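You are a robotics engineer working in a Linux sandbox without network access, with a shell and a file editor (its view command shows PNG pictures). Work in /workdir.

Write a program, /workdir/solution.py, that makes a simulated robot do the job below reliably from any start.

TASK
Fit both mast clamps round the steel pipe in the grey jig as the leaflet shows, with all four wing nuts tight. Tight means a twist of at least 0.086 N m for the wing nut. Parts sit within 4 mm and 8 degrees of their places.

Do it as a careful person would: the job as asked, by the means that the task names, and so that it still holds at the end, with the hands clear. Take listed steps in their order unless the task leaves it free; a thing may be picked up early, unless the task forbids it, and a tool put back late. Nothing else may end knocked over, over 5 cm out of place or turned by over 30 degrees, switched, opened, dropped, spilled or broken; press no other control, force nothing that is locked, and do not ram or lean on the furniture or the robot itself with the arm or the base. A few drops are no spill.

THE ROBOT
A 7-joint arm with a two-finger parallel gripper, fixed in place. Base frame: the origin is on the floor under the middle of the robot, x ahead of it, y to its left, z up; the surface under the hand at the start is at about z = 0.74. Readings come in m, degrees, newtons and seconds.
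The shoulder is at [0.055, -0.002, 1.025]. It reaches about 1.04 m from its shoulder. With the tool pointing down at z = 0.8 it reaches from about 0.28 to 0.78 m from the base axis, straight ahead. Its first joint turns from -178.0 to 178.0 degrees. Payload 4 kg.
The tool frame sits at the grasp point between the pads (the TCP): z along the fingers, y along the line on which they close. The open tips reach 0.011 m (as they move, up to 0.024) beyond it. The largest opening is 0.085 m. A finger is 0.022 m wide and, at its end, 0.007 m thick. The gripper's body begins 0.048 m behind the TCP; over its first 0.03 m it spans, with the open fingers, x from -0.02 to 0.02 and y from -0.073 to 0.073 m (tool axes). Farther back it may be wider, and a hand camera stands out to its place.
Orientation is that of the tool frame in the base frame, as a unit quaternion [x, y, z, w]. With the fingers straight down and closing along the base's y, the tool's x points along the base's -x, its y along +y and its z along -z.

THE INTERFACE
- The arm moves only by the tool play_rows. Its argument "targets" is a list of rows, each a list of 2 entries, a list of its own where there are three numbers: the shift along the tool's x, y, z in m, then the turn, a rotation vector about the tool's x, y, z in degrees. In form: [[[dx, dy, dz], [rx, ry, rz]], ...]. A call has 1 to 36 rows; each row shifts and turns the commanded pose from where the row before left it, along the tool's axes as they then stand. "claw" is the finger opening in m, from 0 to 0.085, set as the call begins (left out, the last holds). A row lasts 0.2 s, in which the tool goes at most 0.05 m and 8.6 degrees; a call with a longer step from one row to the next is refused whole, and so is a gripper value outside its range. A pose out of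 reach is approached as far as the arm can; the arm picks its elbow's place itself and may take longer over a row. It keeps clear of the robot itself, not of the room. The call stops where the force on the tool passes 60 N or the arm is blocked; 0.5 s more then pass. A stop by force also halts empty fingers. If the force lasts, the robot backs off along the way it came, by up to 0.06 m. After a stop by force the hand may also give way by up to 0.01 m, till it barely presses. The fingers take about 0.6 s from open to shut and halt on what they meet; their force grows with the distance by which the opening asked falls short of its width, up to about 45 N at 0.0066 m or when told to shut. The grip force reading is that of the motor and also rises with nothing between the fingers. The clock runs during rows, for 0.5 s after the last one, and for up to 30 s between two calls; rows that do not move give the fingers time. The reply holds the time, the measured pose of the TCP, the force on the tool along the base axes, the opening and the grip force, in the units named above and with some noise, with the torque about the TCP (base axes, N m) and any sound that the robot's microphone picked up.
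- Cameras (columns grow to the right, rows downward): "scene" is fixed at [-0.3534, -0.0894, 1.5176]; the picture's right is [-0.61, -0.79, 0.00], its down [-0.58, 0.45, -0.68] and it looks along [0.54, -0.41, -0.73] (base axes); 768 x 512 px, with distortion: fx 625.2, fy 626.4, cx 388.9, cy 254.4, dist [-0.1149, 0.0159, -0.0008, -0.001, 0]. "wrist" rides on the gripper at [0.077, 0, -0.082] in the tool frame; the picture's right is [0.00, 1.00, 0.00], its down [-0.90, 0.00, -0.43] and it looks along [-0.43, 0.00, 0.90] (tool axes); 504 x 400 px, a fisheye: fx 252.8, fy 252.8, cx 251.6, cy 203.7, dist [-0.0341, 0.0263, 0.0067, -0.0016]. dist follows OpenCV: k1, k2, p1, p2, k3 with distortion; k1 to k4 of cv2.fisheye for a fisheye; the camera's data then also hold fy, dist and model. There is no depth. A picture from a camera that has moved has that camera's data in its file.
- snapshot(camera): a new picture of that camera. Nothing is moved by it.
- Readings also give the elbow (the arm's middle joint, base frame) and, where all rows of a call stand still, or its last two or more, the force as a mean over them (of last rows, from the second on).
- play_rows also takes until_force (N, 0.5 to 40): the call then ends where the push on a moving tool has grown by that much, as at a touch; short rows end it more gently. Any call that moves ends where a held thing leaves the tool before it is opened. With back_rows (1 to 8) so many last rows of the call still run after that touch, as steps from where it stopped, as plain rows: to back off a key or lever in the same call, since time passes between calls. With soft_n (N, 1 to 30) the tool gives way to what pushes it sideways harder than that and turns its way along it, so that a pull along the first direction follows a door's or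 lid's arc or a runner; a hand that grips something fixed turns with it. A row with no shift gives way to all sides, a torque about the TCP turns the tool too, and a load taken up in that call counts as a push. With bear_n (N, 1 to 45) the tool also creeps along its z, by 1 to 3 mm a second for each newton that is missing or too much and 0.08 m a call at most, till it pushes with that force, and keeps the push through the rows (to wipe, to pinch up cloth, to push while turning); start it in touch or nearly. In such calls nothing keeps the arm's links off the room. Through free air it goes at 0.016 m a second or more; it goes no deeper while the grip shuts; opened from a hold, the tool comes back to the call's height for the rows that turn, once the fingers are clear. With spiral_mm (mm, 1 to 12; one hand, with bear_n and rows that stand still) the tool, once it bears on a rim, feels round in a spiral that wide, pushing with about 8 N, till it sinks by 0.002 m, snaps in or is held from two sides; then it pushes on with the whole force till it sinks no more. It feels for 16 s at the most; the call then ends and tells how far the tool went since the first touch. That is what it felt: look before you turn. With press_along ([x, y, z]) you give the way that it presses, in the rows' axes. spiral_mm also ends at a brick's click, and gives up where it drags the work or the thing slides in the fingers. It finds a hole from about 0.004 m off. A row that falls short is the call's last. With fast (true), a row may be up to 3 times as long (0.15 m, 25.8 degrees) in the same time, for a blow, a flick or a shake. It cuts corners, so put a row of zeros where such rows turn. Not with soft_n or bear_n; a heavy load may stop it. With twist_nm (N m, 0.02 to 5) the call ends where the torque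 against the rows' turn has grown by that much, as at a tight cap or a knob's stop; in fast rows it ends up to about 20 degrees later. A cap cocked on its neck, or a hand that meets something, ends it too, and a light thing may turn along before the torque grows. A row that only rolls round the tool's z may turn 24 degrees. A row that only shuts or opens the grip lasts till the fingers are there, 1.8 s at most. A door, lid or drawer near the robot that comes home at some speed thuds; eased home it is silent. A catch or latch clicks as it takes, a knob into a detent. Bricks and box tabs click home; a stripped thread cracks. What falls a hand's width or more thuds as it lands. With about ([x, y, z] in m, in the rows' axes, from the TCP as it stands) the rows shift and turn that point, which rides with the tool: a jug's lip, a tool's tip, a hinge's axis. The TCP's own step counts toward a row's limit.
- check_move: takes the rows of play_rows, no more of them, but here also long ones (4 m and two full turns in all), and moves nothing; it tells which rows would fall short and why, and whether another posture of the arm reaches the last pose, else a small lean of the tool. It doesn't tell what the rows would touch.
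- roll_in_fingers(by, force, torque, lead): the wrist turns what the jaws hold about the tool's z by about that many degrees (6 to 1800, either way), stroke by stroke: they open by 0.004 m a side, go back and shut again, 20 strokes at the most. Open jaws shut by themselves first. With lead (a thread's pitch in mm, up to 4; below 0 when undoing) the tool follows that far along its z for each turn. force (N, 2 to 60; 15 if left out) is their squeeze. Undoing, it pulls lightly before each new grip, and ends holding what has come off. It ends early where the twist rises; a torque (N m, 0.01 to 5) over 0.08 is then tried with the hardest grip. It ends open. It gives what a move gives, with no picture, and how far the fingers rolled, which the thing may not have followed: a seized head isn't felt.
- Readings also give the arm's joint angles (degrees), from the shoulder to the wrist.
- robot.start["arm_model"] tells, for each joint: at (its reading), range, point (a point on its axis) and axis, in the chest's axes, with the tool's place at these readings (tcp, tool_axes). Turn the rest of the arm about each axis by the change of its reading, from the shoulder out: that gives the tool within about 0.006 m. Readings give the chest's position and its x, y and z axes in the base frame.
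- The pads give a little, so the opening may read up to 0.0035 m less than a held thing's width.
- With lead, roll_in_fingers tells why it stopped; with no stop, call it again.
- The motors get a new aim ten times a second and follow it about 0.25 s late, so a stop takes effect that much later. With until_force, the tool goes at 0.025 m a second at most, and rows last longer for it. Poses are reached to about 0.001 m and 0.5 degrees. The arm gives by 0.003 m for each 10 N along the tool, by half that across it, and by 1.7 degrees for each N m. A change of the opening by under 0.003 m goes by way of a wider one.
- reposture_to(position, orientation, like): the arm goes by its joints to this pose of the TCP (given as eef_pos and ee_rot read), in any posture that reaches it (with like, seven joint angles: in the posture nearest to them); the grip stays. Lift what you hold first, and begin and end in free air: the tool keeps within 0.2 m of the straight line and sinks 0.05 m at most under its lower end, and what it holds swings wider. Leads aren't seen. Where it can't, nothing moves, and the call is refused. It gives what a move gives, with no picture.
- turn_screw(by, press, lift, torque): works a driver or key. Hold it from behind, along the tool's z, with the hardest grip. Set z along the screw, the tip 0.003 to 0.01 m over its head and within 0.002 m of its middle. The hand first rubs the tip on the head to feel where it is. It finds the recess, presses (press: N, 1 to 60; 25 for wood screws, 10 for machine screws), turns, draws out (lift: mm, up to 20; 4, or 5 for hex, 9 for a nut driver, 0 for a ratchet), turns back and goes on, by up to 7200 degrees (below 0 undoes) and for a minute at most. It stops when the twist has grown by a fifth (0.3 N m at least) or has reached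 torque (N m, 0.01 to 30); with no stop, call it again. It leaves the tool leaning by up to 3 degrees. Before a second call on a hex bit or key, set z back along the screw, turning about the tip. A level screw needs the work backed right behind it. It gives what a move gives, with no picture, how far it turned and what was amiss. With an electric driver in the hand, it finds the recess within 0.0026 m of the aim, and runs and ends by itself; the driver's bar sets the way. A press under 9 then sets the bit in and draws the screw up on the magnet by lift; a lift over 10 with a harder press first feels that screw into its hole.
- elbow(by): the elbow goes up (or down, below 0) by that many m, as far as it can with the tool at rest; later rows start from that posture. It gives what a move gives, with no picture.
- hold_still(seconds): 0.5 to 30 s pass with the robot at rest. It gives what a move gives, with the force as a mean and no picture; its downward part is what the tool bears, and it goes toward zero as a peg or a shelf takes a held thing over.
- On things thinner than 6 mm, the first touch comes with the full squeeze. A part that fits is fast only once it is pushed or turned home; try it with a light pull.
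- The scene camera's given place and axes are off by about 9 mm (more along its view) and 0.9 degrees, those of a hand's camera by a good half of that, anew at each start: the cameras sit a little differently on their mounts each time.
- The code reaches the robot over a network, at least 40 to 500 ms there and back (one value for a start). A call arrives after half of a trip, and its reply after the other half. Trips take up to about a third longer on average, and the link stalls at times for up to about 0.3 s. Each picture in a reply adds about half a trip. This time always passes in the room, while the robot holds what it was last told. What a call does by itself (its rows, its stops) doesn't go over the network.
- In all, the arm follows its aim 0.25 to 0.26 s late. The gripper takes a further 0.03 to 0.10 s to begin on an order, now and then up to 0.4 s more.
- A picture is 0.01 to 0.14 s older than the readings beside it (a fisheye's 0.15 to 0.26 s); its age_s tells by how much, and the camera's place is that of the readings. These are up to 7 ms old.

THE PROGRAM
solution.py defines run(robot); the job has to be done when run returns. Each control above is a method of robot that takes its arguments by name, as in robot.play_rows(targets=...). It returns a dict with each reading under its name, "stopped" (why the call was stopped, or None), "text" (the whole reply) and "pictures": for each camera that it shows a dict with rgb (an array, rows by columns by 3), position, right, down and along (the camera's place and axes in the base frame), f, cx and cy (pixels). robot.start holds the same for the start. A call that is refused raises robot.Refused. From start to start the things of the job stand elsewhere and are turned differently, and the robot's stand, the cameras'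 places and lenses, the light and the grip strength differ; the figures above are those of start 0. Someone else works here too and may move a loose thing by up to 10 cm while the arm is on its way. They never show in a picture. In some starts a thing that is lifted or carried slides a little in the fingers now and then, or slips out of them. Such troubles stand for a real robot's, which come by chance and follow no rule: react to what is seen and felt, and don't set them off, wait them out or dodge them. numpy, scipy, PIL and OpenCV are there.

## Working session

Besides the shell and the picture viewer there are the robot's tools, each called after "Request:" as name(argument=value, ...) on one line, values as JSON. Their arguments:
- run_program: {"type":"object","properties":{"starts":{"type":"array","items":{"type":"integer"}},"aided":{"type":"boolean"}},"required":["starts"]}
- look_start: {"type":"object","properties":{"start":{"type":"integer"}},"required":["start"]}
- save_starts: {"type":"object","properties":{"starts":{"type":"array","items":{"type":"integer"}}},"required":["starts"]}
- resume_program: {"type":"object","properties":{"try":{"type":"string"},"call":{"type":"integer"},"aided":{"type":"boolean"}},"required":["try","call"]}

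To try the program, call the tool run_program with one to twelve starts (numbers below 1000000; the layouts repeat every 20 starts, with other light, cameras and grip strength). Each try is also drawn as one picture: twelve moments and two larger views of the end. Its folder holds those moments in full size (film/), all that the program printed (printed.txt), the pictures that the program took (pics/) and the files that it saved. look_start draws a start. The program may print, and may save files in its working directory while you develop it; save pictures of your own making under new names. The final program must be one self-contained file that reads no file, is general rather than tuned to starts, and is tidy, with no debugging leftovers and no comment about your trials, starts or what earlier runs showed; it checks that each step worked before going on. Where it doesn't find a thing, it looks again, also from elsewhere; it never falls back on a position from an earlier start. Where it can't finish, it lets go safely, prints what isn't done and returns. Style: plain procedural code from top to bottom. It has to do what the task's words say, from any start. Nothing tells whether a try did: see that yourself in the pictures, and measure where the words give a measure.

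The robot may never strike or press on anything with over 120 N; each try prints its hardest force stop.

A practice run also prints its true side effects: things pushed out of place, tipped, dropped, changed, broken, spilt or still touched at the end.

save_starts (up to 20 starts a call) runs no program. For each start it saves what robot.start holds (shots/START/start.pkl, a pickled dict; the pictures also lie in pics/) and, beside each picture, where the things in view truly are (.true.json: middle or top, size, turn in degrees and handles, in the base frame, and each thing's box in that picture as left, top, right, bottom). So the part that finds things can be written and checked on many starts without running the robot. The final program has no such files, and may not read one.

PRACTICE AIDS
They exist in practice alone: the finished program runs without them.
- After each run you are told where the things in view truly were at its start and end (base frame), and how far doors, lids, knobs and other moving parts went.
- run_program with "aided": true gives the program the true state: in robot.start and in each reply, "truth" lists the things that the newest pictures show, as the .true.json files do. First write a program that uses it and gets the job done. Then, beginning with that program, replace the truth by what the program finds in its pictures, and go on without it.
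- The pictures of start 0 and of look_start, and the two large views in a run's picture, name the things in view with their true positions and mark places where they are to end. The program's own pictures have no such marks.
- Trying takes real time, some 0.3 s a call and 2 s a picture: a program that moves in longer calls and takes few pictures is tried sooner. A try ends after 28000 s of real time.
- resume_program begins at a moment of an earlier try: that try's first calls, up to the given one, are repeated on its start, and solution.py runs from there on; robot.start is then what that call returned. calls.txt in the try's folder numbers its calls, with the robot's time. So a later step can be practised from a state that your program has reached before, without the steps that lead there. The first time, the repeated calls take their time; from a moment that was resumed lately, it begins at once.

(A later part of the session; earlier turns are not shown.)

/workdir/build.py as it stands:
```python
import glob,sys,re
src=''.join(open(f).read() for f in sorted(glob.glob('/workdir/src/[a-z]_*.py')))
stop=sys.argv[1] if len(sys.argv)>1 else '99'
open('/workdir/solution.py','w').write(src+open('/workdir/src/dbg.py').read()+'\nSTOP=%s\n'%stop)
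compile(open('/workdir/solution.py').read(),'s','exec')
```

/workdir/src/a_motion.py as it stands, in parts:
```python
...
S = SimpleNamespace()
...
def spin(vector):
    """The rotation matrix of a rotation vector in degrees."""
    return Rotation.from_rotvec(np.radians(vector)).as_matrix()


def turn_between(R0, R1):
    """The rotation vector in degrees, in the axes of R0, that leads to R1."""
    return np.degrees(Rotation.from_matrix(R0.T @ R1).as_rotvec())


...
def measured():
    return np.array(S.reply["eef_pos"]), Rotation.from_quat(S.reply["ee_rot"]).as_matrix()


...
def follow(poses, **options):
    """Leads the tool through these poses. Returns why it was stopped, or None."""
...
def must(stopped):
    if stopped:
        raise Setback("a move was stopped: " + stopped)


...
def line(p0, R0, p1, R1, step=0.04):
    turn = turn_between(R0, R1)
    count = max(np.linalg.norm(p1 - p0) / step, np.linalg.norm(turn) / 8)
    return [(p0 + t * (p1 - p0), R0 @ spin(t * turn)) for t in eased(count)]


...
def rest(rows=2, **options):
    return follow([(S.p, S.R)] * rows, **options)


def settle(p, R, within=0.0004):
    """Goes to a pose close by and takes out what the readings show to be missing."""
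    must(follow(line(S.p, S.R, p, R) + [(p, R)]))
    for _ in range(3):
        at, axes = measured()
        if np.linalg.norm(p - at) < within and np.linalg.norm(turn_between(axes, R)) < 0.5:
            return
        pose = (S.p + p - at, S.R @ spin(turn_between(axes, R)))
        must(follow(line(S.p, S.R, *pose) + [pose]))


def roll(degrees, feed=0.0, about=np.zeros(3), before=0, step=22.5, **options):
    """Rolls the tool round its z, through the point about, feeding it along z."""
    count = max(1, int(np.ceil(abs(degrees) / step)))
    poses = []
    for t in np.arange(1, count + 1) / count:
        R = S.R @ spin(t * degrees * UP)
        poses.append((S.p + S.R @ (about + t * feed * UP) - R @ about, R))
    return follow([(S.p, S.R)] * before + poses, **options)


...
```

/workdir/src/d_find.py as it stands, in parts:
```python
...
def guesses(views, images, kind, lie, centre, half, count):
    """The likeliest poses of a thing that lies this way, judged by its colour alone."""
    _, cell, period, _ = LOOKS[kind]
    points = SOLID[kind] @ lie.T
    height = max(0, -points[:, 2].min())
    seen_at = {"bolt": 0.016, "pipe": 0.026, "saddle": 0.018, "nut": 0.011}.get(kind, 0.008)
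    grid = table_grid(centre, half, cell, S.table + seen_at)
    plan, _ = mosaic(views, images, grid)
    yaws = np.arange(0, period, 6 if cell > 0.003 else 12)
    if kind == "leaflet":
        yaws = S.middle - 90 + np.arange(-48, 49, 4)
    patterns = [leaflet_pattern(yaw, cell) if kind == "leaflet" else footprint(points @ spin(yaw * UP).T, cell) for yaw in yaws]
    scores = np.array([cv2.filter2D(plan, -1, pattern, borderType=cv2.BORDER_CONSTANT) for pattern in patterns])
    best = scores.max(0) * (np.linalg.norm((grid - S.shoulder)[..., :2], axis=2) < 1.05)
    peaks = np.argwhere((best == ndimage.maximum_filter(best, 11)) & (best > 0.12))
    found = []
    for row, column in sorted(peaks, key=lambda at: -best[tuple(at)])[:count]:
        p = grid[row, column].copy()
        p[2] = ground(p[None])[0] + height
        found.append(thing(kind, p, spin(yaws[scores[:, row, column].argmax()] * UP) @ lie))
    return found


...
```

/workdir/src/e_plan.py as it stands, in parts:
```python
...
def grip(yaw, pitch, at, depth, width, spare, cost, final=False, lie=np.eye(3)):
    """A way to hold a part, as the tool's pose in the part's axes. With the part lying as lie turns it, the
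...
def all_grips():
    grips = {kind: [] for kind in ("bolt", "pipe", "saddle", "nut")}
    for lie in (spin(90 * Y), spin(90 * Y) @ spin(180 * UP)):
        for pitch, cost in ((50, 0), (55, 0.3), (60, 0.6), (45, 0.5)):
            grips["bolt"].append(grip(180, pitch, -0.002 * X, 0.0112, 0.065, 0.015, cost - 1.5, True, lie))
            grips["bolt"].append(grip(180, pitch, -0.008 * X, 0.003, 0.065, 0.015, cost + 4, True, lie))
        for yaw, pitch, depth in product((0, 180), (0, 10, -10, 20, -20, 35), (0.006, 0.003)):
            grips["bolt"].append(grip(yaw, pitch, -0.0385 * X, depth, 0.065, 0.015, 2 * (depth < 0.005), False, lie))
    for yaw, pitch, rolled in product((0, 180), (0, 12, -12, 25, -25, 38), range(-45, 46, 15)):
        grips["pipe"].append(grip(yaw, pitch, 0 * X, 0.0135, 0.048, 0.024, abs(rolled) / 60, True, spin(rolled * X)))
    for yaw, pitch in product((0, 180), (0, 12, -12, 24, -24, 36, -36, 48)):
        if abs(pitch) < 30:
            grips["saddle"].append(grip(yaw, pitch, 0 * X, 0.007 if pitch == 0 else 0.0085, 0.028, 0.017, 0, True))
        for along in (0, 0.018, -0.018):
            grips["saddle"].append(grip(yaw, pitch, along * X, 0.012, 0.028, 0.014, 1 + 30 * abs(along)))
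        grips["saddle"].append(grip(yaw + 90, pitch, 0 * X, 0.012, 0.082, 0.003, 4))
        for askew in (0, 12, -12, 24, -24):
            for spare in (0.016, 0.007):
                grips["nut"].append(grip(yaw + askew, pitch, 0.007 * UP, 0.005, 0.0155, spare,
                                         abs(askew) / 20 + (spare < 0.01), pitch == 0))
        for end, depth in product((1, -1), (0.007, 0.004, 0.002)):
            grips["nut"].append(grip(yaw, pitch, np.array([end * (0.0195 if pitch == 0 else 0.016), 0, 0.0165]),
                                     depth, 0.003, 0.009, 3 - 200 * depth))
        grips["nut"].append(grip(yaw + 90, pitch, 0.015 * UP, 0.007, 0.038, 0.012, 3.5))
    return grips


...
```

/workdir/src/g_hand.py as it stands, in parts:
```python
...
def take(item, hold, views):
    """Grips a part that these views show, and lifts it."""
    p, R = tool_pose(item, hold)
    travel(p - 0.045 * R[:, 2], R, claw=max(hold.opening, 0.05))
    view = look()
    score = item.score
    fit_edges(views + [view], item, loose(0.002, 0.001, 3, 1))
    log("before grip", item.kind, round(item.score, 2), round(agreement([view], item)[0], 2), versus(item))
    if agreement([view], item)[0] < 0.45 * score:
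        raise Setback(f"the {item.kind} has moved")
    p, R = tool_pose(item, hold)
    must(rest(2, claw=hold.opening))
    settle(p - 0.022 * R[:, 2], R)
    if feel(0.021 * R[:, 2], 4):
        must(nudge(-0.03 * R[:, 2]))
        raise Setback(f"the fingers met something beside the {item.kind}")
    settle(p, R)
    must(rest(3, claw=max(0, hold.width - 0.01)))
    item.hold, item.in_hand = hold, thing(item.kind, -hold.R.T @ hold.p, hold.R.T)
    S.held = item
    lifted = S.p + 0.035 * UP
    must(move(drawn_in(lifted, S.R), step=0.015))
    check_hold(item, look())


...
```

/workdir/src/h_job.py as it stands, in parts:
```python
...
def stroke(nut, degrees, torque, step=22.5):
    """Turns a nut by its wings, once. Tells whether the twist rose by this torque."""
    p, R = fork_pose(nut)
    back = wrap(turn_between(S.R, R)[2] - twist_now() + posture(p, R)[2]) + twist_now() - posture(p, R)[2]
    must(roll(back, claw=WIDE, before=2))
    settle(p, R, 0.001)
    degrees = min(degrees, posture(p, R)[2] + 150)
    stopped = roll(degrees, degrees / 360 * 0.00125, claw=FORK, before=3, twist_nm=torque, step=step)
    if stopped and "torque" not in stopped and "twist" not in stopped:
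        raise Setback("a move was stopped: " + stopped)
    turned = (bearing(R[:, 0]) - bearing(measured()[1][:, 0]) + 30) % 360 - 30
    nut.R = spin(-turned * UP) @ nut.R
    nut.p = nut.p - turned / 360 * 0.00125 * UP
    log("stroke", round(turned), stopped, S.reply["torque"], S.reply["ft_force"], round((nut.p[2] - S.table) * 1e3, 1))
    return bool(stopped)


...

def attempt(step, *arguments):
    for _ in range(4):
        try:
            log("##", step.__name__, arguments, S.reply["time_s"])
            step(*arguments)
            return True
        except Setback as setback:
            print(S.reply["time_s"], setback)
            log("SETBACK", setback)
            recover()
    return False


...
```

```bash
cd /workdir; cut -c1-220 $(ls -d runs/*_start20 | tail -1)/out.txt | grep -v travel
```

```text
0 p-1 ## survey () 0.0
66 p11 calibrated 8 [-0.0011 -0.0372 -0.109  -0.0037 -0.0004 -0.0093] [ 0.1588 -0.514   0.7401] 0.8020004140773961
66 p11 survey [('leaflet', [0.161, -0.84, 0.74], (0.86)), ('jig', [0.159, -0.514, 0.74], (0.8)), ('pipe', [0.449, -0.651, 0.77], (0.84)), ('saddle', [-0.112, -0.641, 0.768], (0.77)), ('saddle', [-0.043, -0.406, 0.764], (
66 p11 ## fit_bolt (1,) 66.5
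89 p13 located bolt [ 0.3874 -0.6014  0.7557] 0.83 [0.95 0.95] vs [ 0.6 -0.6 -0.7] tilt 90
89 p13 chosen bolt 0.065 6.4 False [  0.61  47.95 -23.47]
98 p14 before grip bolt 0.94 0.92 vs [ 0.5 -0.6 -1. ] tilt 90
119 p15 hold bolt 0.0651 0.81 0.84 [-0.4  0.2 -2.6] [0.  4.1 0. ] vs [ 0.1  0.  -0.3] tilt 90
128 p16 hold bolt 0.0651 0.88 0.86 [-0.1  0.1 -2.3] [ 0.   2.4 -0. ] vs [ 0.2 -0.1 -0.2] tilt 88
136 p16 lowered bolt False -3.2 [-0.4, -0.4, 1.2]
148 p18 located bolt [ 0.3733 -0.5223  0.7593] 0.77 [0.93 0.91] vs [ 0.3  0.6 -0. ] tilt 90
148 p18 chosen bolt 0.065 2.5 True [  0.42 -29.58  20.83]
157 p19 before grip bolt 0.91 0.88 vs [0.1 0.3 0.2] tilt 90
174 p20 hold bolt 0.065 0.95 0.95 [ 0.8 -0.  -0.5] [-0.  -0.6  0. ] vs [-0.3 -0.2 -0.6] tilt 90
184 p21 hold bolt 0.065 0.79 0.81 [ 1.4  0.1 -0.9] [-0.  -1.7 -0. ] vs [ 0.4 -0.3 -0.2] tilt 2
184 p21 jig [ 0.3677 -0.5083  0.    ] -0.25 0.65
194 p21 lowered bolt True 0.3 [0.2, -0.5, 0.7]
209 p23 jig [-0.1894  0.6274  0.    ] 0.21 0.84
209 p23 legs [50.8  0.6 88.1] [-0.    -0.011  1.   ] 0.75 vs [ 0.8 -1.  -0.2] tilt 2
209 p23 ## fit_bolt (-1,) 209.0
220 p25 located bolt [ 0.4892 -0.5835  0.7583] 0.78 [0.94 0.92] vs [ 0.1 -0.4  0.1] tilt 90
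220 p25 chosen bolt 0.065 6.6 False [  0.69  71.52 150.59]
234 p26 before grip bolt 0.93 0.93 vs [ 0.3 -0.3 -0.3] tilt 90
254 p27 hold bolt 0.065 0.93 0.95 [0.7 0.3 0.2] [-0.   0.8  0. ] vs [ 0.3 -0.6  0.8] tilt 90
263 p28 hold bolt 0.065 0.88 0.93 [0.4 0.3 1.4] [0.  1.4 0. ] vs [-0.1  0.3  0.1] tilt 90
271 p28 lowered bolt False -2.7 [0.3, -0.6, -0.5]
284 p30 located bolt [ 0.4707 -0.5046  0.7562] 0.83 [0.96 0.96] vs [ 0.5  0.6 -0.9] tilt 90
284 p30 chosen bolt 0.065 5.6 False [  0.68  67.33 -27.92]
291 p31 before grip bolt 0.96 0.96 vs [ 0.4  0.5 -0.7] tilt 90
311 p32 hold bolt 0.0646 0.89 0.93 [1.2 0.3 0.7] [ 0.   1.3 -0. ] vs [-0.4  0.8 -0.4] tilt 90
315 p33 hold bolt 0.0646 0.89 0.93 [1.1 0.2 0.7] [-0.   1.2 -0. ] vs [ 0.   1.4 -0.6] tilt 90
323 p33 lowered bolt False -3.0 [0.8, -0.3, -1.9]
336 p35 located bolt [ 0.4716 -0.504   0.7569] 0.83 [0.95 0.96] vs [ 0.1  1.1 -0.7] tilt 90
336 p35 chosen bolt 0.065 5.5 False [  0.68  68.81 -28.06]
343 p36 before grip bolt 0.96 0.96 vs [ 0.   1.  -0.5] tilt 90
364 p37 hold bolt 0.0648 0.9 0.93 [1.  0.2 0.9] [-0.   1.7  0. ] vs [-0.3  1.  -0.3] tilt 90
368 p38 hold bolt 0.0648 0.88 0.93 [1.1 0.3 0.9] [-0.   1.7  0. ] vs [-0.3  0.7 -0.4] tilt 90
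376 p38 lowered bolt False -3.7 [-0.1, 0.3, -0.8]
389 p40 located bolt [ 0.4698 -0.5042  0.7565] 0.82 [0.96 0.96] vs [-0.3  1.  -0.6] tilt 90
389 p40 chosen bolt 0.065 5.6 False [  0.68  67.7  -28.1 ]
396 p41 before grip bolt 0.96 0.96 vs [-0.3  0.8 -0.7] tilt 90
413 p42 hold bolt 0.0647 0.9 0.94 [0.9 0.2 1. ] [-0.   1.8 -0. ] vs [-0.3  0.4  0.1] tilt 90
417 p43 hold bolt 0.0647 0.89 0.93 [0.9 0.3 1. ] [-0.   1.8 -0. ] vs [ 0.2  0.9 -0.8] tilt 90
426 p43 lowered bolt False -2.8 [-0.4, -0.7, -1.6]
430 p43 SETBACK no good grip on the bolt
432 p43 ## fit_bolt (-1,) 431.7
440 p45 located bolt [ 0.4702 -0.5032  0.757 ] 0.82 [0.95 0.95] vs [-0.1  0.9  0. ] tilt 90
440 p45 chosen bolt 0.065 5.3 False [  0.68  66.95 -28.38]
448 p46 before grip bolt 0.95 0.96 vs [-0.2  0.8 -0.1] tilt 90
469 p47 hold bolt 0.0649 0.81 0.93 [1.3 0.3 1.5] [-0.   1.2  0. ] vs [0.2 1.1 0.2] tilt 90
472 p48 hold bolt 0.0649 0.81 0.94 [1.2 0.2 1.5] [0. 1. 0.] vs [-0.2  1.2  0.3] tilt 89
481 p48 lowered bolt False -2.3 [-0.1, 1.2, -0.2]
493 p50 located bolt [ 0.4711 -0.5041  0.7561] 0.82 [0.96 0.96] vs [-0.5  0.9 -0.9] tilt 90
493 p50 chosen bolt 0.065 5.7 False [  0.68  66.47 -28.29]
499 p51 before grip bolt 0.96 0.96 vs [-0.6  1.1 -0.3] tilt 90
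520 p52 hold bolt 0.0648 0.92 0.93 [ 0.9  0.2 -0.4] [ 0.   0.7 -0. ] vs [ 0.3  1.4 -0.8] tilt 90
524 p53 hold bolt 0.0648 0.92 0.93 [ 1.2  0.2 -0.6] [-0.  1.  0.] vs [-0.3  0.6 -0.6] tilt 89
531 p53 lowered bolt False -3.2 [0.8, 0.0, -1.6]
543 p55 located bolt [ 0.4702 -0.5042  0.7571] 0.83 [0.96 0.96] vs [-0.1  0.9 -0.5] tilt 90
543 p55 chosen bolt 0.065 5.4 False [  0.68  68.65 -27.92]
549 p56 before grip bolt 0.96 0.96 vs [-0.2  0.8 -0.4] tilt 90
570 p57 hold bolt 0.0648 0.92 0.94 [0.5 0.2 0.7] [-0.   1.6  0. ] vs [-0.5  0.3 -0.4] tilt 90
574 p58 hold bolt 0.0648 0.92 0.93 [0.6 0.2 0.5] [-0.   1.6 -0. ] vs [-0.1  0.1 -0. ] tilt 90
582 p58 lowered bolt False -2.8 [-0.2, 0.2, -1.4]
594 p60 located bolt [ 0.4709 -0.5038  0.7562] 0.82 [0.95 0.95] vs [ 0.2  1.3 -0.4] tilt 90
594 p60 chosen bolt 0.065 5.4 False [  0.68  65.69 -28.91]
600 p61 before grip bolt 0.95 0.96 vs [ 0.1  1.2 -0.2] tilt 90
621 p62 hold bolt 0.0647 0.92 0.93 [ 0.9  0.3 -0.2] [ 0.   0.4 -0. ] vs [-0.5  1.4 -0.4] tilt 90
625 p63 hold bolt 0.0647 0.92 0.93 [ 0.9  0.3 -0.4] [0.  0.5 0. ] vs [ 0.   1.1 -0.4] tilt 89
633 p63 lowered bolt False -2.9 [0.1, -0.6, -0.8]
637 p63 SETBACK no good grip on the bolt
639 p63 ## fit_bolt (-1,) 639.2
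648 p65 located bolt [ 0.4707 -0.5036  0.7563] 0.83 [0.95 0.96] vs [ 0.2  0.4 -1. ] tilt 90
648 p65 chosen bolt 0.065 5.6 False [  0.68  67.86 -28.26]
655 p66 before grip bolt 0.96 0.96 vs [ 0.   0.4 -0.7] tilt 90
676 p67 hold bolt 0.0647 0.92 0.93 [0.7 0.3 0.4] [-0.   1.3  0. ] vs [-0.6  0.5 -0. ] tilt 90
680 p68 hold bolt 0.0647 0.92 0.93 [0.8 0.2 0.3] [-0.   1.4 -0. ] vs [-0.6  1.1 -0.4] tilt 90
688 p68 lowered bolt False -3.9 [0.4, 0.1, -0.6]
700 p70 located bolt [ 0.4703 -0.5046  0.7564] 0.82 [0.96 0.96] vs [-0.   0.4 -1. ] tilt 90
700 p70 chosen bolt 0.065 5.7 False [  0.68  67.97 -27.71]
706 p71 before grip bolt 0.96 0.96 vs [-0.1  0.6 -0.6] tilt 90
727 p72 hold bolt 0.0646 0.92 0.93 [-0.3  0.2  1. ] [-0.   0.9  0. ] vs [ 0.1 -0.2 -0.4] tilt 90
731 p73 hold bolt 0.0646 0.91 0.93 [-0.1  0.3  0.8] [ 0.   1.1 -0. ] vs [ 0.1 -0.3 -0.4] tilt 90
739 p73 lowered bolt False -2.8 [-0.5, -0.2, -0.6]
752 p75 located bolt [ 0.4704 -0.5029  0.7566] 0.82 [0.95 0.96] vs [-0.1  0.2 -0.4] tilt 90
752 p75 chosen bolt 0.065 5.5 False [  0.68  67.09 -28.89]
759 p76 before grip bolt 0.96 0.96 vs [-0.2  0.  -0.4] tilt 90
777 p77 hold bolt 0.065 0.89 0.94 [1.3 0.2 0.6] [0.  1.1 0. ] vs [-0.   1.  -0.7] tilt 90
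781 p78 hold bolt 0.065 0.88 0.93 [1.4 0.3 0.4] [0. 1. 0.] vs [ 0.1  1.2 -0.3] tilt 89
790 p78 lowered bolt False -2.9 [-0.2, -0.5, -1.3]
801 p80 located bolt [ 0.4707 -0.5048  0.7563] 0.82 [0.96 0.95] vs [ 0.1  0.2 -1. ] tilt 90
801 p80 chosen bolt 0.065 5.8 False [  0.68  67.15 -27.86]
807 p81 before grip bolt 0.95 0.96 vs [-0.   0.2 -0.8] tilt 90
825 p82 hold bolt 0.0645 0.92 0.93 [0.1 0.2 0.6] [-0.   0.9  0. ] vs [-0.3  0.4  0.1] tilt 90
829 p83 hold bolt 0.0645 0.92 0.93 [0.3 0.2 0.2] [0.  0.9 0. ] vs [-0.5  0.2  0.4] tilt 89
838 p83 lowered bolt False -2.8 [0.4, 0.4, -0.5]
841 p83 SETBACK no good grip on the bolt
843 p83 ## fit_bolt (-1,) 843.4
851 p85 located bolt [ 0.4714 -0.503   0.7569] 0.82 [0.95 0.96] vs [ 0.4  1.  -0.3] tilt 90
851 p85 chosen bolt 0.065 5.4 False [  0.68  67.67 -29.43]
857 p86 before grip bolt 0.95 0.96 vs [ 0.3  1.  -0.2] tilt 90
878 p87 hold bolt 0.0649 0.93 0.94 [0.1 0.2 1.1] [-0.   1.2  0. ] vs [-0.3  0.8 -0.1] tilt 90
881 p88 hold bolt 0.0649 0.92 0.93 [0.2 0.2 0.9] [-0.   1.1 -0. ] vs [-0.2 -0.1 -0.1] tilt 89
890 p88 lowered bolt False -2.9 [-0.1, -0.1, -0.8]
901 p90 located bolt [ 0.4712 -0.5034  0.7564] 0.83 [0.96 0.96] vs [-0.1  0.7 -1.1] tilt 90
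901 p90 chosen bolt 0.065 5.8 False [  0.68  67.5  -27.63]
908 p91 before grip bolt 0.96 0.96 vs [-0.2  0.7 -0.7] tilt 90
927 p92 hold bolt 0.0648 0.92 0.94 [0.7 0.3 0.8] [0.  1.9 0. ] vs [-0.4  1.  -0.3] tilt 90
931 p93 hold bolt 0.0648 0.92 0.93 [0.5 0.2 0.5] [-0.   1.3 -0. ] vs [-0.6  0.1  0.1] tilt 90
938 p93 lowered bolt False -3.0 [0.4, 0.6, -0.4]
949 p95 located bolt [ 0.4711 -0.5042  0.7567] 0.83 [0.96 0.96] vs [-0.2  0.9 -0.8] tilt 90
949 p95 chosen bolt 0.065 5.6 False [  0.68  68.1  -27.55]
956 p96 before grip bolt 0.96 0.96 vs [-0.3  0.8 -0.8] tilt 90
977 p97 hold bolt 0.0647 0.9 0.92 [0.9 0.2 0.4] [-0.   1.8 -0. ] vs [-0.1  0.9 -0.2] tilt 90
980 p98 hold bolt 0.0647 0.89 0.92 [0.9 0.2 0.2] [ 0.   1.8 -0. ] vs [-0.7  0.7 -1.1] tilt 90
989 p98 lowered bolt False -2.9 [1.1, 0.6, -0.7]
1001 p100 located bolt [ 0.471  -0.5044  0.7567] 0.82 [0.96 0.96] vs [-0.2  0.7 -0.4] tilt 90
1001 p100 chosen bolt 0.065 5.5 False [  0.68  67.88 -28.29]
1006 p101 before grip bolt 0.96 0.96 vs [-0.3  0.6 -0.4] tilt 90
1024 p102 hold bolt 0.0648 0.92 0.93 [0.8 0.2 0.4] [-0.  1.  0.] vs [ 0.3  0.6 -0.3] tilt 90
1030 p103 hold bolt 0.0648 0.92 0.93 [0.9 0.3 0.2] [-0.  1.  0.] vs [-0.3  0.5 -0.4] tilt 89
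1038 p103 lowered bolt False -3.4 [0.9, 0.0, -0.9]
1042 p103 SETBACK no good grip on the bolt
```

```bash
cd /workdir && sed -i 's/        p\[2\] = ground(p\[None\])\[0\] + height/        p[2] = ground(p[None])[0] + height if kind in COUNTS else S.table/' src/d_find.py && sed -n '/## fit_bolt (1,)/,/## fit_bolt (-1/p' runs/019_start20/rows.txt | head -90 | cut -c1-215 | sed 's/mean force.*//; s/F \[.*op/op/'
```

```text
## fit_bolt (1,) 66.5
travel 9 0.0238 0.019 top 0.854
    83.9 rows 10 {'claw': 0.085} [0.3337, -0.5865, 0.8337] e [-0.3 -1.1 -0.4] [-0.1  0.2  0.2] op 0.0852 q [-79  62 -39  53  35  74  77] [ 0.66 69.31 94.82] 
    85.1 rows 1 {} [0.3339, -0.5866, 0.834] e [-0.1 -1.2 -0.1] [-0.1  0.2  0.2] op 0.0852 q [-79  62 -39  53  35  75  77] [ 0.66 69.38 94.81] 
travel 6 0.03 0.019 top 0.834
    88.3 rows 7 {'claw': 0.085} [0.3205, -0.564, 0.8299] e [-0.5 -1.2  0.4] [ 0.3 -0.   0.2] op 0.0852 q [-87  49 -37  89  46  36  61] [ 0.53 28.03 99.22] 
    89.4 rows 1 {} [0.3205, -0.564, 0.8298] e [-0.5 -1.2  0.3] [ 0.3 -0.   0.2] op 0.0852 q [-87  49 -37  89  46  36  61] [ 0.53 28.02 99.22] 
located bolt [ 0.3874 -0.6014  0.7557] 0.83 [0.95 0.95] vs [ 0.6 -0.6 -0.7] tilt 90
chosen bolt 0.065 6.4 False [  0.61  47.95 -23.47]
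travel 19 0.03 0.019 top 0.83
    97.1 rows 20 {'claw': 0.08} [0.3785, -0.5563, 0.8161] e [-0.8 -1.4  0.6] [ 0.  -0.1  0.1] op 0.0802 q [-64  53 -10  68  14  53 -29] [  0.61  52.58 -23.14] 
    98.3 rows 1 {} [0.3784, -0.5563, 0.8163] e [-0.9 -1.4  0.8] [ 0.1 -0.2 -0. ] op 0.0802 q [-64  53 -10  68  14  53 -29] [  0.61  52.67 -22.91] 
before grip bolt 0.94 0.92 vs [ 0.5 -0.6 -1. ] tilt 90
    100.4 rows 2 {'claw': 0.08} [0.3784, -0.5563, 0.8162] e [-0.9 -1.4  0.7] [ 0.1 -0.2 -0. ] op 0.0802 q [-64  53 -10  68  14  53 -29] [  0.61  52.66 -22.91] 
    101.8 rows 2 {} [0.3793, -0.5585, 0.7928] e [-0.5 -0.7  0.4] [-0.1  0.   0.1] op 0.08 q [-63  55  -9  69  14  50 -30] [  0.61  49.76 -24.21] 
    103.1 rows 2 {} [0.3802, -0.5579, 0.792] e [-0.1 -0.8 -0.1] [-0.1  0.   0.2] op 0.08 q [-63  55  -9  69  14  50 -30] [  0.61  49.66 -24.33] 
    104.5 rows 2 {} [0.3787, -0.5575, 0.7931] e [-1.1 -0.5  0.6] [-0.   0.   0.3] op 0.08 q [-63  54  -9  69  14  50 -30] [  0.61  49.46 -24.04] 
    105.8 rows 2 {} [0.3801, -0.5579, 0.7919] e [-0.8 -0.6  0.1] [-0.1  0.1  0.4] op 0.08 q [-63  55  -9  69  14  50 -30] [  0.61  49.64 -24.33] 
    108.4 rows 8 {'until_force': 4} [0.3803, -0.5614, 0.7707] e [-1.  -1.2 -0.3] [ 0. -0.  0.] op 0.08 q [-64  57 -10  68  16  49 -31] [  0.61  47.83 -23.75] 
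    109.8 rows 2 {} [0.3793, -0.5619, 0.771] e [-0.8 -1.1  0.4] [-0.1  0.   0.2] op 0.08 q [-64  57 -10  68  16  49 -31] [  0.61  47.8  -24.32] 
    111.2 rows 2 {} [0.3803, -0.5614, 0.7709] e [-0.7 -1.7  0.6] [-0.1  0.   0.4] op 0.08 q [-64  57 -10  68  16  49 -31] [  0.61  47.81 -24.44] 
    112.6 rows 2 {} [0.3799, -0.5606, 0.7702] e [-0.9 -1.5  0.2] [-0.1 -0.1  0. ] op 0.08 q [-64  57 -10  69  16  48 -31] [  0.61  47.62 -23.69] 
    113.9 rows 2 {} [0.3799, -0.5605, 0.7714] e [-1.1 -1.1  0.9] [-0.1 -0.1  0.2] op 0.0807 q [-64  57 -10  69  16  49 -31] [  0.61  47.71 -24.46] 
    115.7 rows 3 {'claw': 0.055} [0.3799, -0.5604, 0.7713] e [-1.1 -1.   0.8] [-0.1 -0.1  0.2] op 0.0651 q [-64  57 -10  69  16  49 -31] [  0.61  47.69 -24.47] 
    117.6 rows 5 {} [0.3799, -0.5601, 0.8059] e [-1.1 -0.7  0.4] [-0.1 -0.1  0.2] op 0.0651 q [-64  54 -10  68  15  52 -30] [  0.61  51.54 -24.09] 
    118.7 rows 1 {} [0.3798, -0.5602, 0.8054] e [-1.2 -0.8 -0.1] [-0.1 -0.1  0.2] op 0.0651 q [-64  54 -10  68  15  52 -30] [  0.61  51.49 -24.08] 
hold bolt 0.0651 0.81 0.84 [-0.4  0.2 -2.6] [0.  4.1 0. ] vs [ 0.1  0.  -0.3] tilt 90
travel 28 0.03 0.0152 top 0.83
    126.4 rows 29 {} [0.3787, -0.5623, 0.8161] e [-0.5 -0.1  0.4] [ 0.  -0.1  0.4] op 0.0651 q [-72  73 -45  33  38  92 148] [  0.7   87.52 161.74] 
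    127.5 rows 1 {} [0.3788, -0.5623, 0.8164] e [-0.4 -0.1  0.7] [ 0.  -0.1  0.4] op 0.0651 q [-72  73 -45  33  38  92 148] [  0.7   87.57 161.73] 
hold bolt 0.0651 0.88 0.86 [-0.1  0.1 -2.3] [ 0.   2.4 -0. ] vs [ 0.2 -0.1 -0.2] tilt 88
    129.7 rows 2 {} [0.3786, -0.5617, 0.7862] e [-0.6  0.5  0.5] [ 0.  -0.1  0.4] op 0.0651 q [-72  74 -45  35  38  88 148] [  0.7   83.88 161.92] 
    131.0 rows 2 {} [0.379, -0.563, 0.7854] e [-0.9 -0.4  0.2] [-0.4 -0.2  0.3] op 0.0651 q [-72  75 -45  35  38  88 149] [  0.7   84.11 162.64] 
    132.5 rows 2 {} [0.3796, -0.5616, 0.7865] e [-0.5  0.2  1. ] [-0.2  0.1  0.3] op 0.0651 q [-72  75 -44  34  38  89 149] [  0.7   85.2  162.14] 
    133.9 rows 2 {} [0.3794, -0.563, 0.7853] e [-0.3 -0.6  0.6] [-0.  -0.1  0.1] op 0.0651 q [-72  75 -45  35  38  88 148] [  0.7   84.14 162.3 ] 
    136.1 rows 6 {'until_force': 3} [0.3793, -0.564, 0.7725] e [-0.4 -1.6  0.8] [-0.  -0.1  0.3] op 0.0651 q [-72  76 -44  35  38  87 148] [  0.7   83.01 162.25] 
lowered bolt False -3.2 [-0.4, -0.4, 1.2]
    137.8 rows 3 {'claw': 0.08} [0.3796, -0.5638, 0.7714] e [-0.1 -1.4 -0.3] [-0.  -0.1  0.1] op 0.0799 q [-72  76 -44  35  38  87 148] [  0.7   82.89 162.38] 
    139.7 rows 5 {} [0.3798, -0.569, 0.8019] e [-0.9 -1.6  0.7] [-0.1 -0.2  0.3] op 0.0799 q [-71  74 -44  31  38  91 150] [  0.71  87.44 162.19] 
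travel 9 0.03 0.019 top 0.835
    142.7 rows 10 {'claw': 0.085} [0.3511, -0.6103, 0.8357] e [-1.1 -0.6  0.5] [0.1 0.1 0. ] op 0.0853 q [-76  67 -40  41  37  81 110] [  0.69  76.03 123.98] 
    143.8 rows 1 {} [0.3512, -0.6101, 0.8355] e [-1.  -0.4  0.3] [0.1 0.1 0. ] op 0.0853 q [-76  67 -40  41  37  81 110] [  0.69  75.97 123.96] 
travel 6 0.03 0.019 top 0.835
    147.1 rows 7 {'claw': 0.085} [0.3281, -0.6139, 0.8187] e [-0.4 -0.2 -0.2] [ 0.1 -0.2  0.2] op 0.0853 q [-92  68 -50  52  28  67 119] [  0.66  65.97 143.48] 
    148.2 rows 1 {} [0.3281, -0.614, 0.819] e [-0.4 -0.3  0.1] [ 0.1 -0.2  0.2] op 0.0853 q [-92  68 -50  52  28  67 119] [  0.66  66.02 143.46] 
located bolt [ 0.3733 -0.5223  0.7593] 0.77 [0.93 0.91] vs [ 0.3  0.6 -0. ] tilt 90
chosen bolt 0.065 2.5 True [  0.42 -29.58  20.83]
travel 23 0.03 0.019 top 0.83
    155.6 rows 24 {'claw': 0.08} [0.3674, -0.4902, 0.8019] e [-1.  -0.8  0.4] [-0.2 -0.   0.3] op 0.0799 q [-22  48  34 118 -13 -15 -29] [  0.4  -29.63  23.17] 
    156.7 rows 1 {} [0.3676, -0.4903, 0.8023] e [-0.8 -0.9  0.8] [-0.2 -0.   0.3] op 0.0799 q [-22  48  34 118 -13 -15 -29] [  0.4  -29.58  23.33] 
before grip bolt 0.91 0.88 vs [0.1 0.3 0.2] tilt 90
    159.1 rows 2 {'claw': 0.08} [0.3676, -0.4903, 0.8022] e [-0.8 -0.9  0.7] [-0.2 -0.   0.3] op 0.0799 q [-22  48  34 118 -13 -15 -29] [  0.4  -29.59  23.3 ] 
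    160.4 rows 2 {} [0.3696, -0.5064, 0.7851] e [-0.2 -0.8 -0.3] [-0.2 -0.1  0.2] op 0.0799 q [-26  51  31 115 -11 -16 -29] [  0.41 -28.56  22.44] 
    161.7 rows 2 {} [0.3699, -0.506, 0.7854] e [-0.1 -1.2 -0.2] [ 0.  -0.1  0. ] op 0.0799 q [-27  50  30 116 -11 -16 -28] [  0.41 -28.68  21.53] 
    164.2 rows 8 {'until_force': 4} [0.3721, -0.5195, 0.7707] e [-0.2 -0.6  0.6] [-0.1 -0.2  0.1] op 0.0799 q [-29  53  29 113 -10 -17 -29] [  0.42 -28.44  21.16] 
    165.6 rows 2 {} [0.3719, -0.5215, 0.7696] e [-0.3 -1.2  0.4] [-0.2 -0.1  0.2] op 0.0799 q [-28  53  30 113 -11 -16 -29] [  0.42 -28.37  21.71] 
    166.9 rows 2 {} [0.372, -0.5198, 0.7693] e [-0.5 -0.7  0.6] [-0.1 -0.2  0.1] op 0.0799 q [-29  53  29 113 -10 -17 -29] [  0.42 -28.53  20.9 ] 
    168.3 rows 2 {} [0.3721, -0.5198, 0.7693] e [-0.7 -0.2  0.7] [ 0.  -0.2 -0.1] op 0.0799 q [-29  53  29 113 -10 -17 -29] [  0.42 -28.53  20.92] 
    169.7 rows 2 {} [0.3727, -0.5206, 0.7686] e [-0.2 -0.5  0.2] [-0.2 -0.3  0.2] op 0.0799 q [-28  53  30 113 -11 -16 -29] [  0.42 -28.56  21.48] 
    171.4 rows 3 {'claw': 0.055} [0.3724, -0.5203, 0.7689] e [-0.5 -0.2  0.5] [-0.  -0.   0.3] op 0.065 q [-28  53  30 113 -11 -17 -29] [  0.42 -28.99  20.25] 
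    173.3 rows 5 {} [0.3722, -0.5206, 0.8036] e [-0.7 -0.5  0.2] [-0.  -0.   0.3] op 0.065 q [-27  49  31 113 -10 -13 -28] [  0.42 -26.14  28.12] 
    174.5 rows 1 {} [0.372, -0.5207, 0.8032] e [-0.9 -0.6 -0.2] [-0.1  0.   0.3] op 0.065 q [-27  49  31 113 -10 -13 -28] [  0.42 -26.31  28.07] 
hold bolt 0.065 0.95 0.95 [ 0.8 -0.  -0.5] [-0.  -0.6  0. ] vs [-0.3 -0.2 -0.6] tilt 90
travel 28 0.0168 -0.0007 top 0.916
    182.4 rows 29 {} [0.11, -0.4775, 0.9159] e [ 0.1 -0.4 -0.1] [ 0.2 -0.2  0.2] op 0.065 q [-91  29  25 120 -79  57 -43] [  0.38  45.03 -47.25] 
    183.6 rows 1 {} [0.11, -0.4776, 0.9162] e [ 0.1 -0.5  0.2] [ 0.2 -0.2  0.1] op 0.065 q [-91  29  25 120 -79  57 -43] [  0.38  45.1  -47.26] 
hold bolt 0.065 0.79 0.81 [ 1.4  0.1 -0.9] [-0.  -1.7 -0. ] vs [ 0.4 -0.3 -0.2] tilt 2
jig [ 0.3677 -0.5083  0.    ] -0.25 0.65
    185.8 rows 2 {} [0.1097, -0.4771, 0.8808] e [-0.8  0.3 -0.2] [0.2 0.1 0.1] op 0.065 q [-92  34  24 122 -84  56 -36] [  0.37  43.08 -38.75] 
    187.1 rows 2 {} [0.1113, -0.4778, 0.8809] e [ 0.1 -0.2 -0.4] [0.4 0.3 0.3] op 0.065 q [-92  34  24 122 -84  56 -36] [  0.37  42.96 -38.83] 
    188.5 rows 2 {} [0.1097, -0.4773, 0.8805] e [-0.7 -0.1 -0.9] [-0.2  0.2  0.4] op 0.065 q [-93  34  24 121 -84  57 -37] [  0.38  43.96 -39.38] 
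    189.8 rows 2 {} [0.1109, -0.477, 0.8826] e [-0.2  0.3  0.7] [ 0.1 -0.3  0.3] op 0.065 q [-92  33  24 122 -85  56 -35] [  0.37  43.48 -37.67] 
    194.2 rows 16 {'until_force': 6} [0.11, -0.4771, 0.8313] e [-1.1  0.2  2.4] [ 0.1 -0.3  0.3] opped in row
lowered bolt True 0.3 [0.2, -0.5, 0.7]
    195.9 rows 3 {'claw': 0.08} [0.1107, -0.478, 0.8311] e [-0.4 -0.7 -0.2] [ 0.1 -0.3  0.3] op 0.0797 q [-95  41  21 123 -92  56 -25] [  0.37  42.69 -24.77] 
    197.9 rows 5 {} [0.0939, -0.4646, 0.8523] e [-0.4 -0.3 -0.2] [ 0.1 -0.3  0.3] op 0.0799 q [-96  38  23 124 -87  58 -27] [  0.36  43.91 -28.72] 
travel 17 0.0262 0.019 top 0.894
    202.5 rows 18 {'claw': 0.085} [0.139, -0.4334, 0.8943] e [-0.3 -0.8 -0.2] [ 0.1 -0.2  0.3] op 0.0849 q [-59  29  30 102 -18  54 -16] [  0.48  51.89 -33.44] 
    203.6 rows 1 {} [0.1389, -0.4334, 0.8943] e [-0.4 -0.8 -0.2] [ 0.1 -0.2  0.3] op 0.0849 q [-59  29  30 102 -18  54 -17] [  0.48  51.89 -33.43] 
travel 11 0.03 0.019 top 0.894
    207.8 rows 12 {'claw': 0.085} [0.1706, -0.4657, 0.893] e [-0.2 -0.7 -0.5] [0.  0.  0.2] op 0.0849 q [-45  31  46 106 -32  45 -68] [  0.46  39.58 -99.02] 
    209.0 rows 1 {} [0.1706, -0.4656, 0.893] e [-0.2 -0.6 -0.5] [0.  0.  0.2] op 0.0849 q [-45  31  46 106 -32  45 -68] [  0.46  39.57 -99.02] 
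jig [-0.1894  0.6274  0.    ] 0.21 0.84
legs [50.8  0.6 88.1] [-0.    -0.011  1.   ] 0.75 vs [ 0.8 -1.  -0.2] tilt 2
## fit_bolt (-1,) 209.0
```

```bash
cd /workdir && python - <<'E'
s=open('src/a_motion.py').read()
a=s.index('def settle('); b=s.index('def roll(')
s=s[:a]+'''def settle(p, R, within=0.0008):
    """Goes to a pose close by and takes out what the readings show to be missing."""
    must(follow(line(S.p, S.R, p, R) + [(p, R)]))
    for gain in (0.7, 0.5, 0.4):
        at, axes = measured()
        if np.linalg.norm((p - at) * [1, 1, 0.7]) < within and np.linalg.norm(turn_between(axes, R)) < 0.7:
            return
        pose = (S.p + gain * (p - at), S.R @ spin(gain * turn_between(axes, R)))
        must(follow(line(S.p, S.R, *pose) + [pose]))


'''+s[b:]
open('src/a_motion.py','w').write(s)
s=open('src/e_plan.py').read()
s=s.replace('''            grips["bolt"].append(grip(180, pitch, -0.002 * X, 0.0112, 0.065, 0.015, cost - 1.5, True, lie))
            grips["bolt"].append(grip(180, pitch, -0.008 * X, 0.003, 0.065, 0.015, cost + 4, True, lie))
''','''            for inset, depth, extra in ((0.002, 0.0112, -1.5), (0.003, 0.008, 0), (0.008, 0.003, 4)):
                grips["bolt"].append(grip(180, pitch, -inset * X, depth, 0.065, 0.015, cost + extra, True, lie))
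''')
open('src/e_plan.py','w').write(s)
s=open('src/g_hand.py').read()
s=s.replace("    settle(p - 0.022 * R[:, 2], R)\n","    settle(p - 0.022 * R[:, 2], R, 0.0012)\n").replace("    settle(p, R)\n    must(rest(3, claw=max","    settle(p, R, 0.001)\n    must(rest(3, claw=max")
open('src/g_hand.py','w').write(s)
s=open('src/h_job.py').read()
s=s.replace('''def attempt(step, *arguments):
    for _ in range(4):''','''def attempt(step, *arguments):
    for _ in range(TRIES):''')
open('src/h_job.py','w').write(s)
s=open('build.py').read()
s=s.replace("'\\nSTOP=%s\\n'%stop","'\\nSTOP=%s\\nTRIES=%s\\n'%(stop,sys.argv[2] if len(sys.argv)>2 else 2)")
open('build.py','w').write(s)
E
cat > sh.sh <<'E'
#!/bin/bash
# sh.sh start [grep-pattern] : show out.txt of the latest run of a start
cut -c1-${W:-170} $(ls -d /workdir/runs/*_start$1 | tail -1)/out.txt | grep -v travel | grep -E "${2:-.}"
E
chmod +x sh.sh; python build.py 8
```

```text
(no output)
```

Request:
run_program(starts=[20,22], aided=true)

```text
start 20: the program ran to its end; ended at 383 s after 191 calls; force stops 0; side effects: mast pipe is still touched; picture: runs/020_start20/film.png
truly, at the start (base frame, m): grey clamp jig middle [0.159, -0.514, 0.773], turned 143.0 degrees; short steel pipe middle [0.449, -0.653, 0.77], turned -170.0 degrees; u-bolt middle [0.483, -0.545, 0.758], turned 100.0 degrees; pipe saddle middle [-0.113, -0.641, 0.756], turned -34.0 degrees; u-bolt middle [0.38, -0.563, 0.758], turned 100.0 degrees; pipe saddle middle [-0.045, -0.403, 0.752], turned 54.0 degrees; wing nut middle [0.004, -0.477, 0.75], turned 99.0 degrees; wing nut middle [-0.094, -0.47, 0.75], turned 13.0 degrees; wing nut middle [0.008, -0.708, 0.75], turned -143.0 degrees; wing nut middle [-0.188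, -0.626, 0.754], turned -93.0 degrees; red saddle tray middle [-0.13, -0.608, 0.746], turned 180.0 degrees
truly, at the end (base frame, m): grey clamp jig middle [0.159, -0.514, 0.773], turned 143.0 degrees; short steel pipe middle [0.159, -0.514, 0.884], turned 143.0 degrees; u-bolt middle [0.201, -0.545, 0.79], turned -38.0 degrees; pipe saddle middle [-0.113, -0.641, 0.756], turned -34.0 degrees; u-bolt middle [0.118, -0.483, 0.79], turned 143.0 degrees; pipe saddle middle [-0.045, -0.403, 0.752], turned 54.0 degrees; wing nut middle [0.004, -0.477, 0.75], turned 99.0 degrees; wing nut middle [-0.094, -0.47, 0.75], turned 13.0 degrees; wing nut middle [0.008, -0.708, 0.75], turned -143.0 degrees; wing nut middle [-0.188, -0.626, 0.754], turned -93.0 degrees; mast clamps leaflet middle [0.155, -0.838, 0.873], turned 180.0 degrees; red pipe tray middle [0.44, -0.6, 0.749], turned -170.0 degrees; red saddle tray middle [-0.13, -0.608, 0.746], turned 180.0 degrees
364.2 the pipe does not go down between the legs
378.6 the pipe does not go down between the legs
Not done: fit_pipe
end 382.9

start 22: the program ran to its end; ended at 111 s after 59 calls; force stops 0; side effects: none; picture: runs/020_start22/film.png
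truly, at the start (base frame, m): grey clamp jig middle [0.52, -0.143, 0.773], turned 154.0 degrees; short steel pipe middle [0.695, 0.194, 0.77], turned -84.0 degrees; u-bolt middle [0.59, 0.235, 0.758], turned -174.0 degrees; pipe saddle middle [0.709, -0.105, 0.752], turned 23.0 degrees; u-bolt middle [0.6, 0.132, 0.758], turned -174.0 degrees; pipe saddle middle [0.463, -0.358, 0.752], turned 157.0 degrees; wing nut middle [0.628, 0.017, 0.75], turned -124.0 degrees; wing nut middle [0.525, -0.277, 0.75], turned 127.0 degrees; wing nut middle [0.788, -0.442, 0.75], turned -105.0 degrees; wing nut middle [0.557, -0.529, 0.75], turned 1.0 degrees; red pipe tray middle [0.64, 0.188, 0.749], turned -84.0 degrees
truly, at the end (base frame, m): grey clamp jig middle [0.52, -0.143, 0.773], turned 154.0 degrees; short steel pipe middle [0.695, 0.194, 0.77], turned -84.0 degrees; pipe saddle middle [0.709, -0.105, 0.752], turned 23.0 degrees; pipe saddle middle [0.463, -0.358, 0.752], turned 157.0 degrees; wing nut middle [0.525, -0.277, 0.75], turned 127.0 degrees; wing nut middle [0.788, -0.442, 0.75], turned -105.0 degrees; wing nut middle [0.557, -0.529, 0.75], turned 1.0 degrees; red saddle tray middle [0.658, -0.38, 0.746], turned -90.0 degrees; red pipe tray middle [0.64, 0.188, 0.749], turned -84.0 degrees; mast clamps leaflet middle [0.884, -0.168, 0.873], turned -92.0 degrees
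53.4 a move was stopped: fell short
107.7 a move was stopped: fell short
Not done: survey
end 110.6
```

```bash
cd /workdir; ./sh.sh 20 | sed -n '/fit_pipe/,$p'
```

```text
310 p35 ## fit_pipe () 310.4
321 p37 located pipe [ 0.4484 -0.6534  0.7702] 0.7 [0.78 0.86] vs [-0.6 -0.4  0.2] tilt 8
321 p37 chosen pipe 0.048 0.3 True [ 0.69 55.85 64.07]
332 p38 before grip pipe 0.82 0.84 vs [-0.3 -0.5  0.6] tilt 8
348 p39 hold pipe 0.0479 0.67 0.78 [ 0.4  0.4 -1.8] [-0.  -0.4 -0. ] vs [-0.6  0.5  1. ] tilt 7
355 p40 hold pipe 0.0479 0.53 0.76 [ 0.3 -0.1 -3. ] [0.  0.6 0. ] vs [-0.3  0.   0.2] tilt 8
355 p40 jig [ 1.3061 -0.524   0.    ] -0.19 0.5
364 p40 lowered pipe True 3.8 [0.0, 0.8, -1.6]
364 p40 SETBACK the pipe does not go down between the legs
366 p40 ## fit_pipe () 366.4
369 p41 hold pipe 0.0472 0.68 0.72 [ 1.1 -0.2  2.8] [0.  3.1 0. ] vs [0.3 0.2 3.9] tilt 8
369 p41 jig [-1.2917  0.59    0.    ] 0.09 0.51
379 p41 lowered pipe True 3.6 [-1.1, -0.4, -2.7]
379 p41 SETBACK the pipe does not go down between the legs
```

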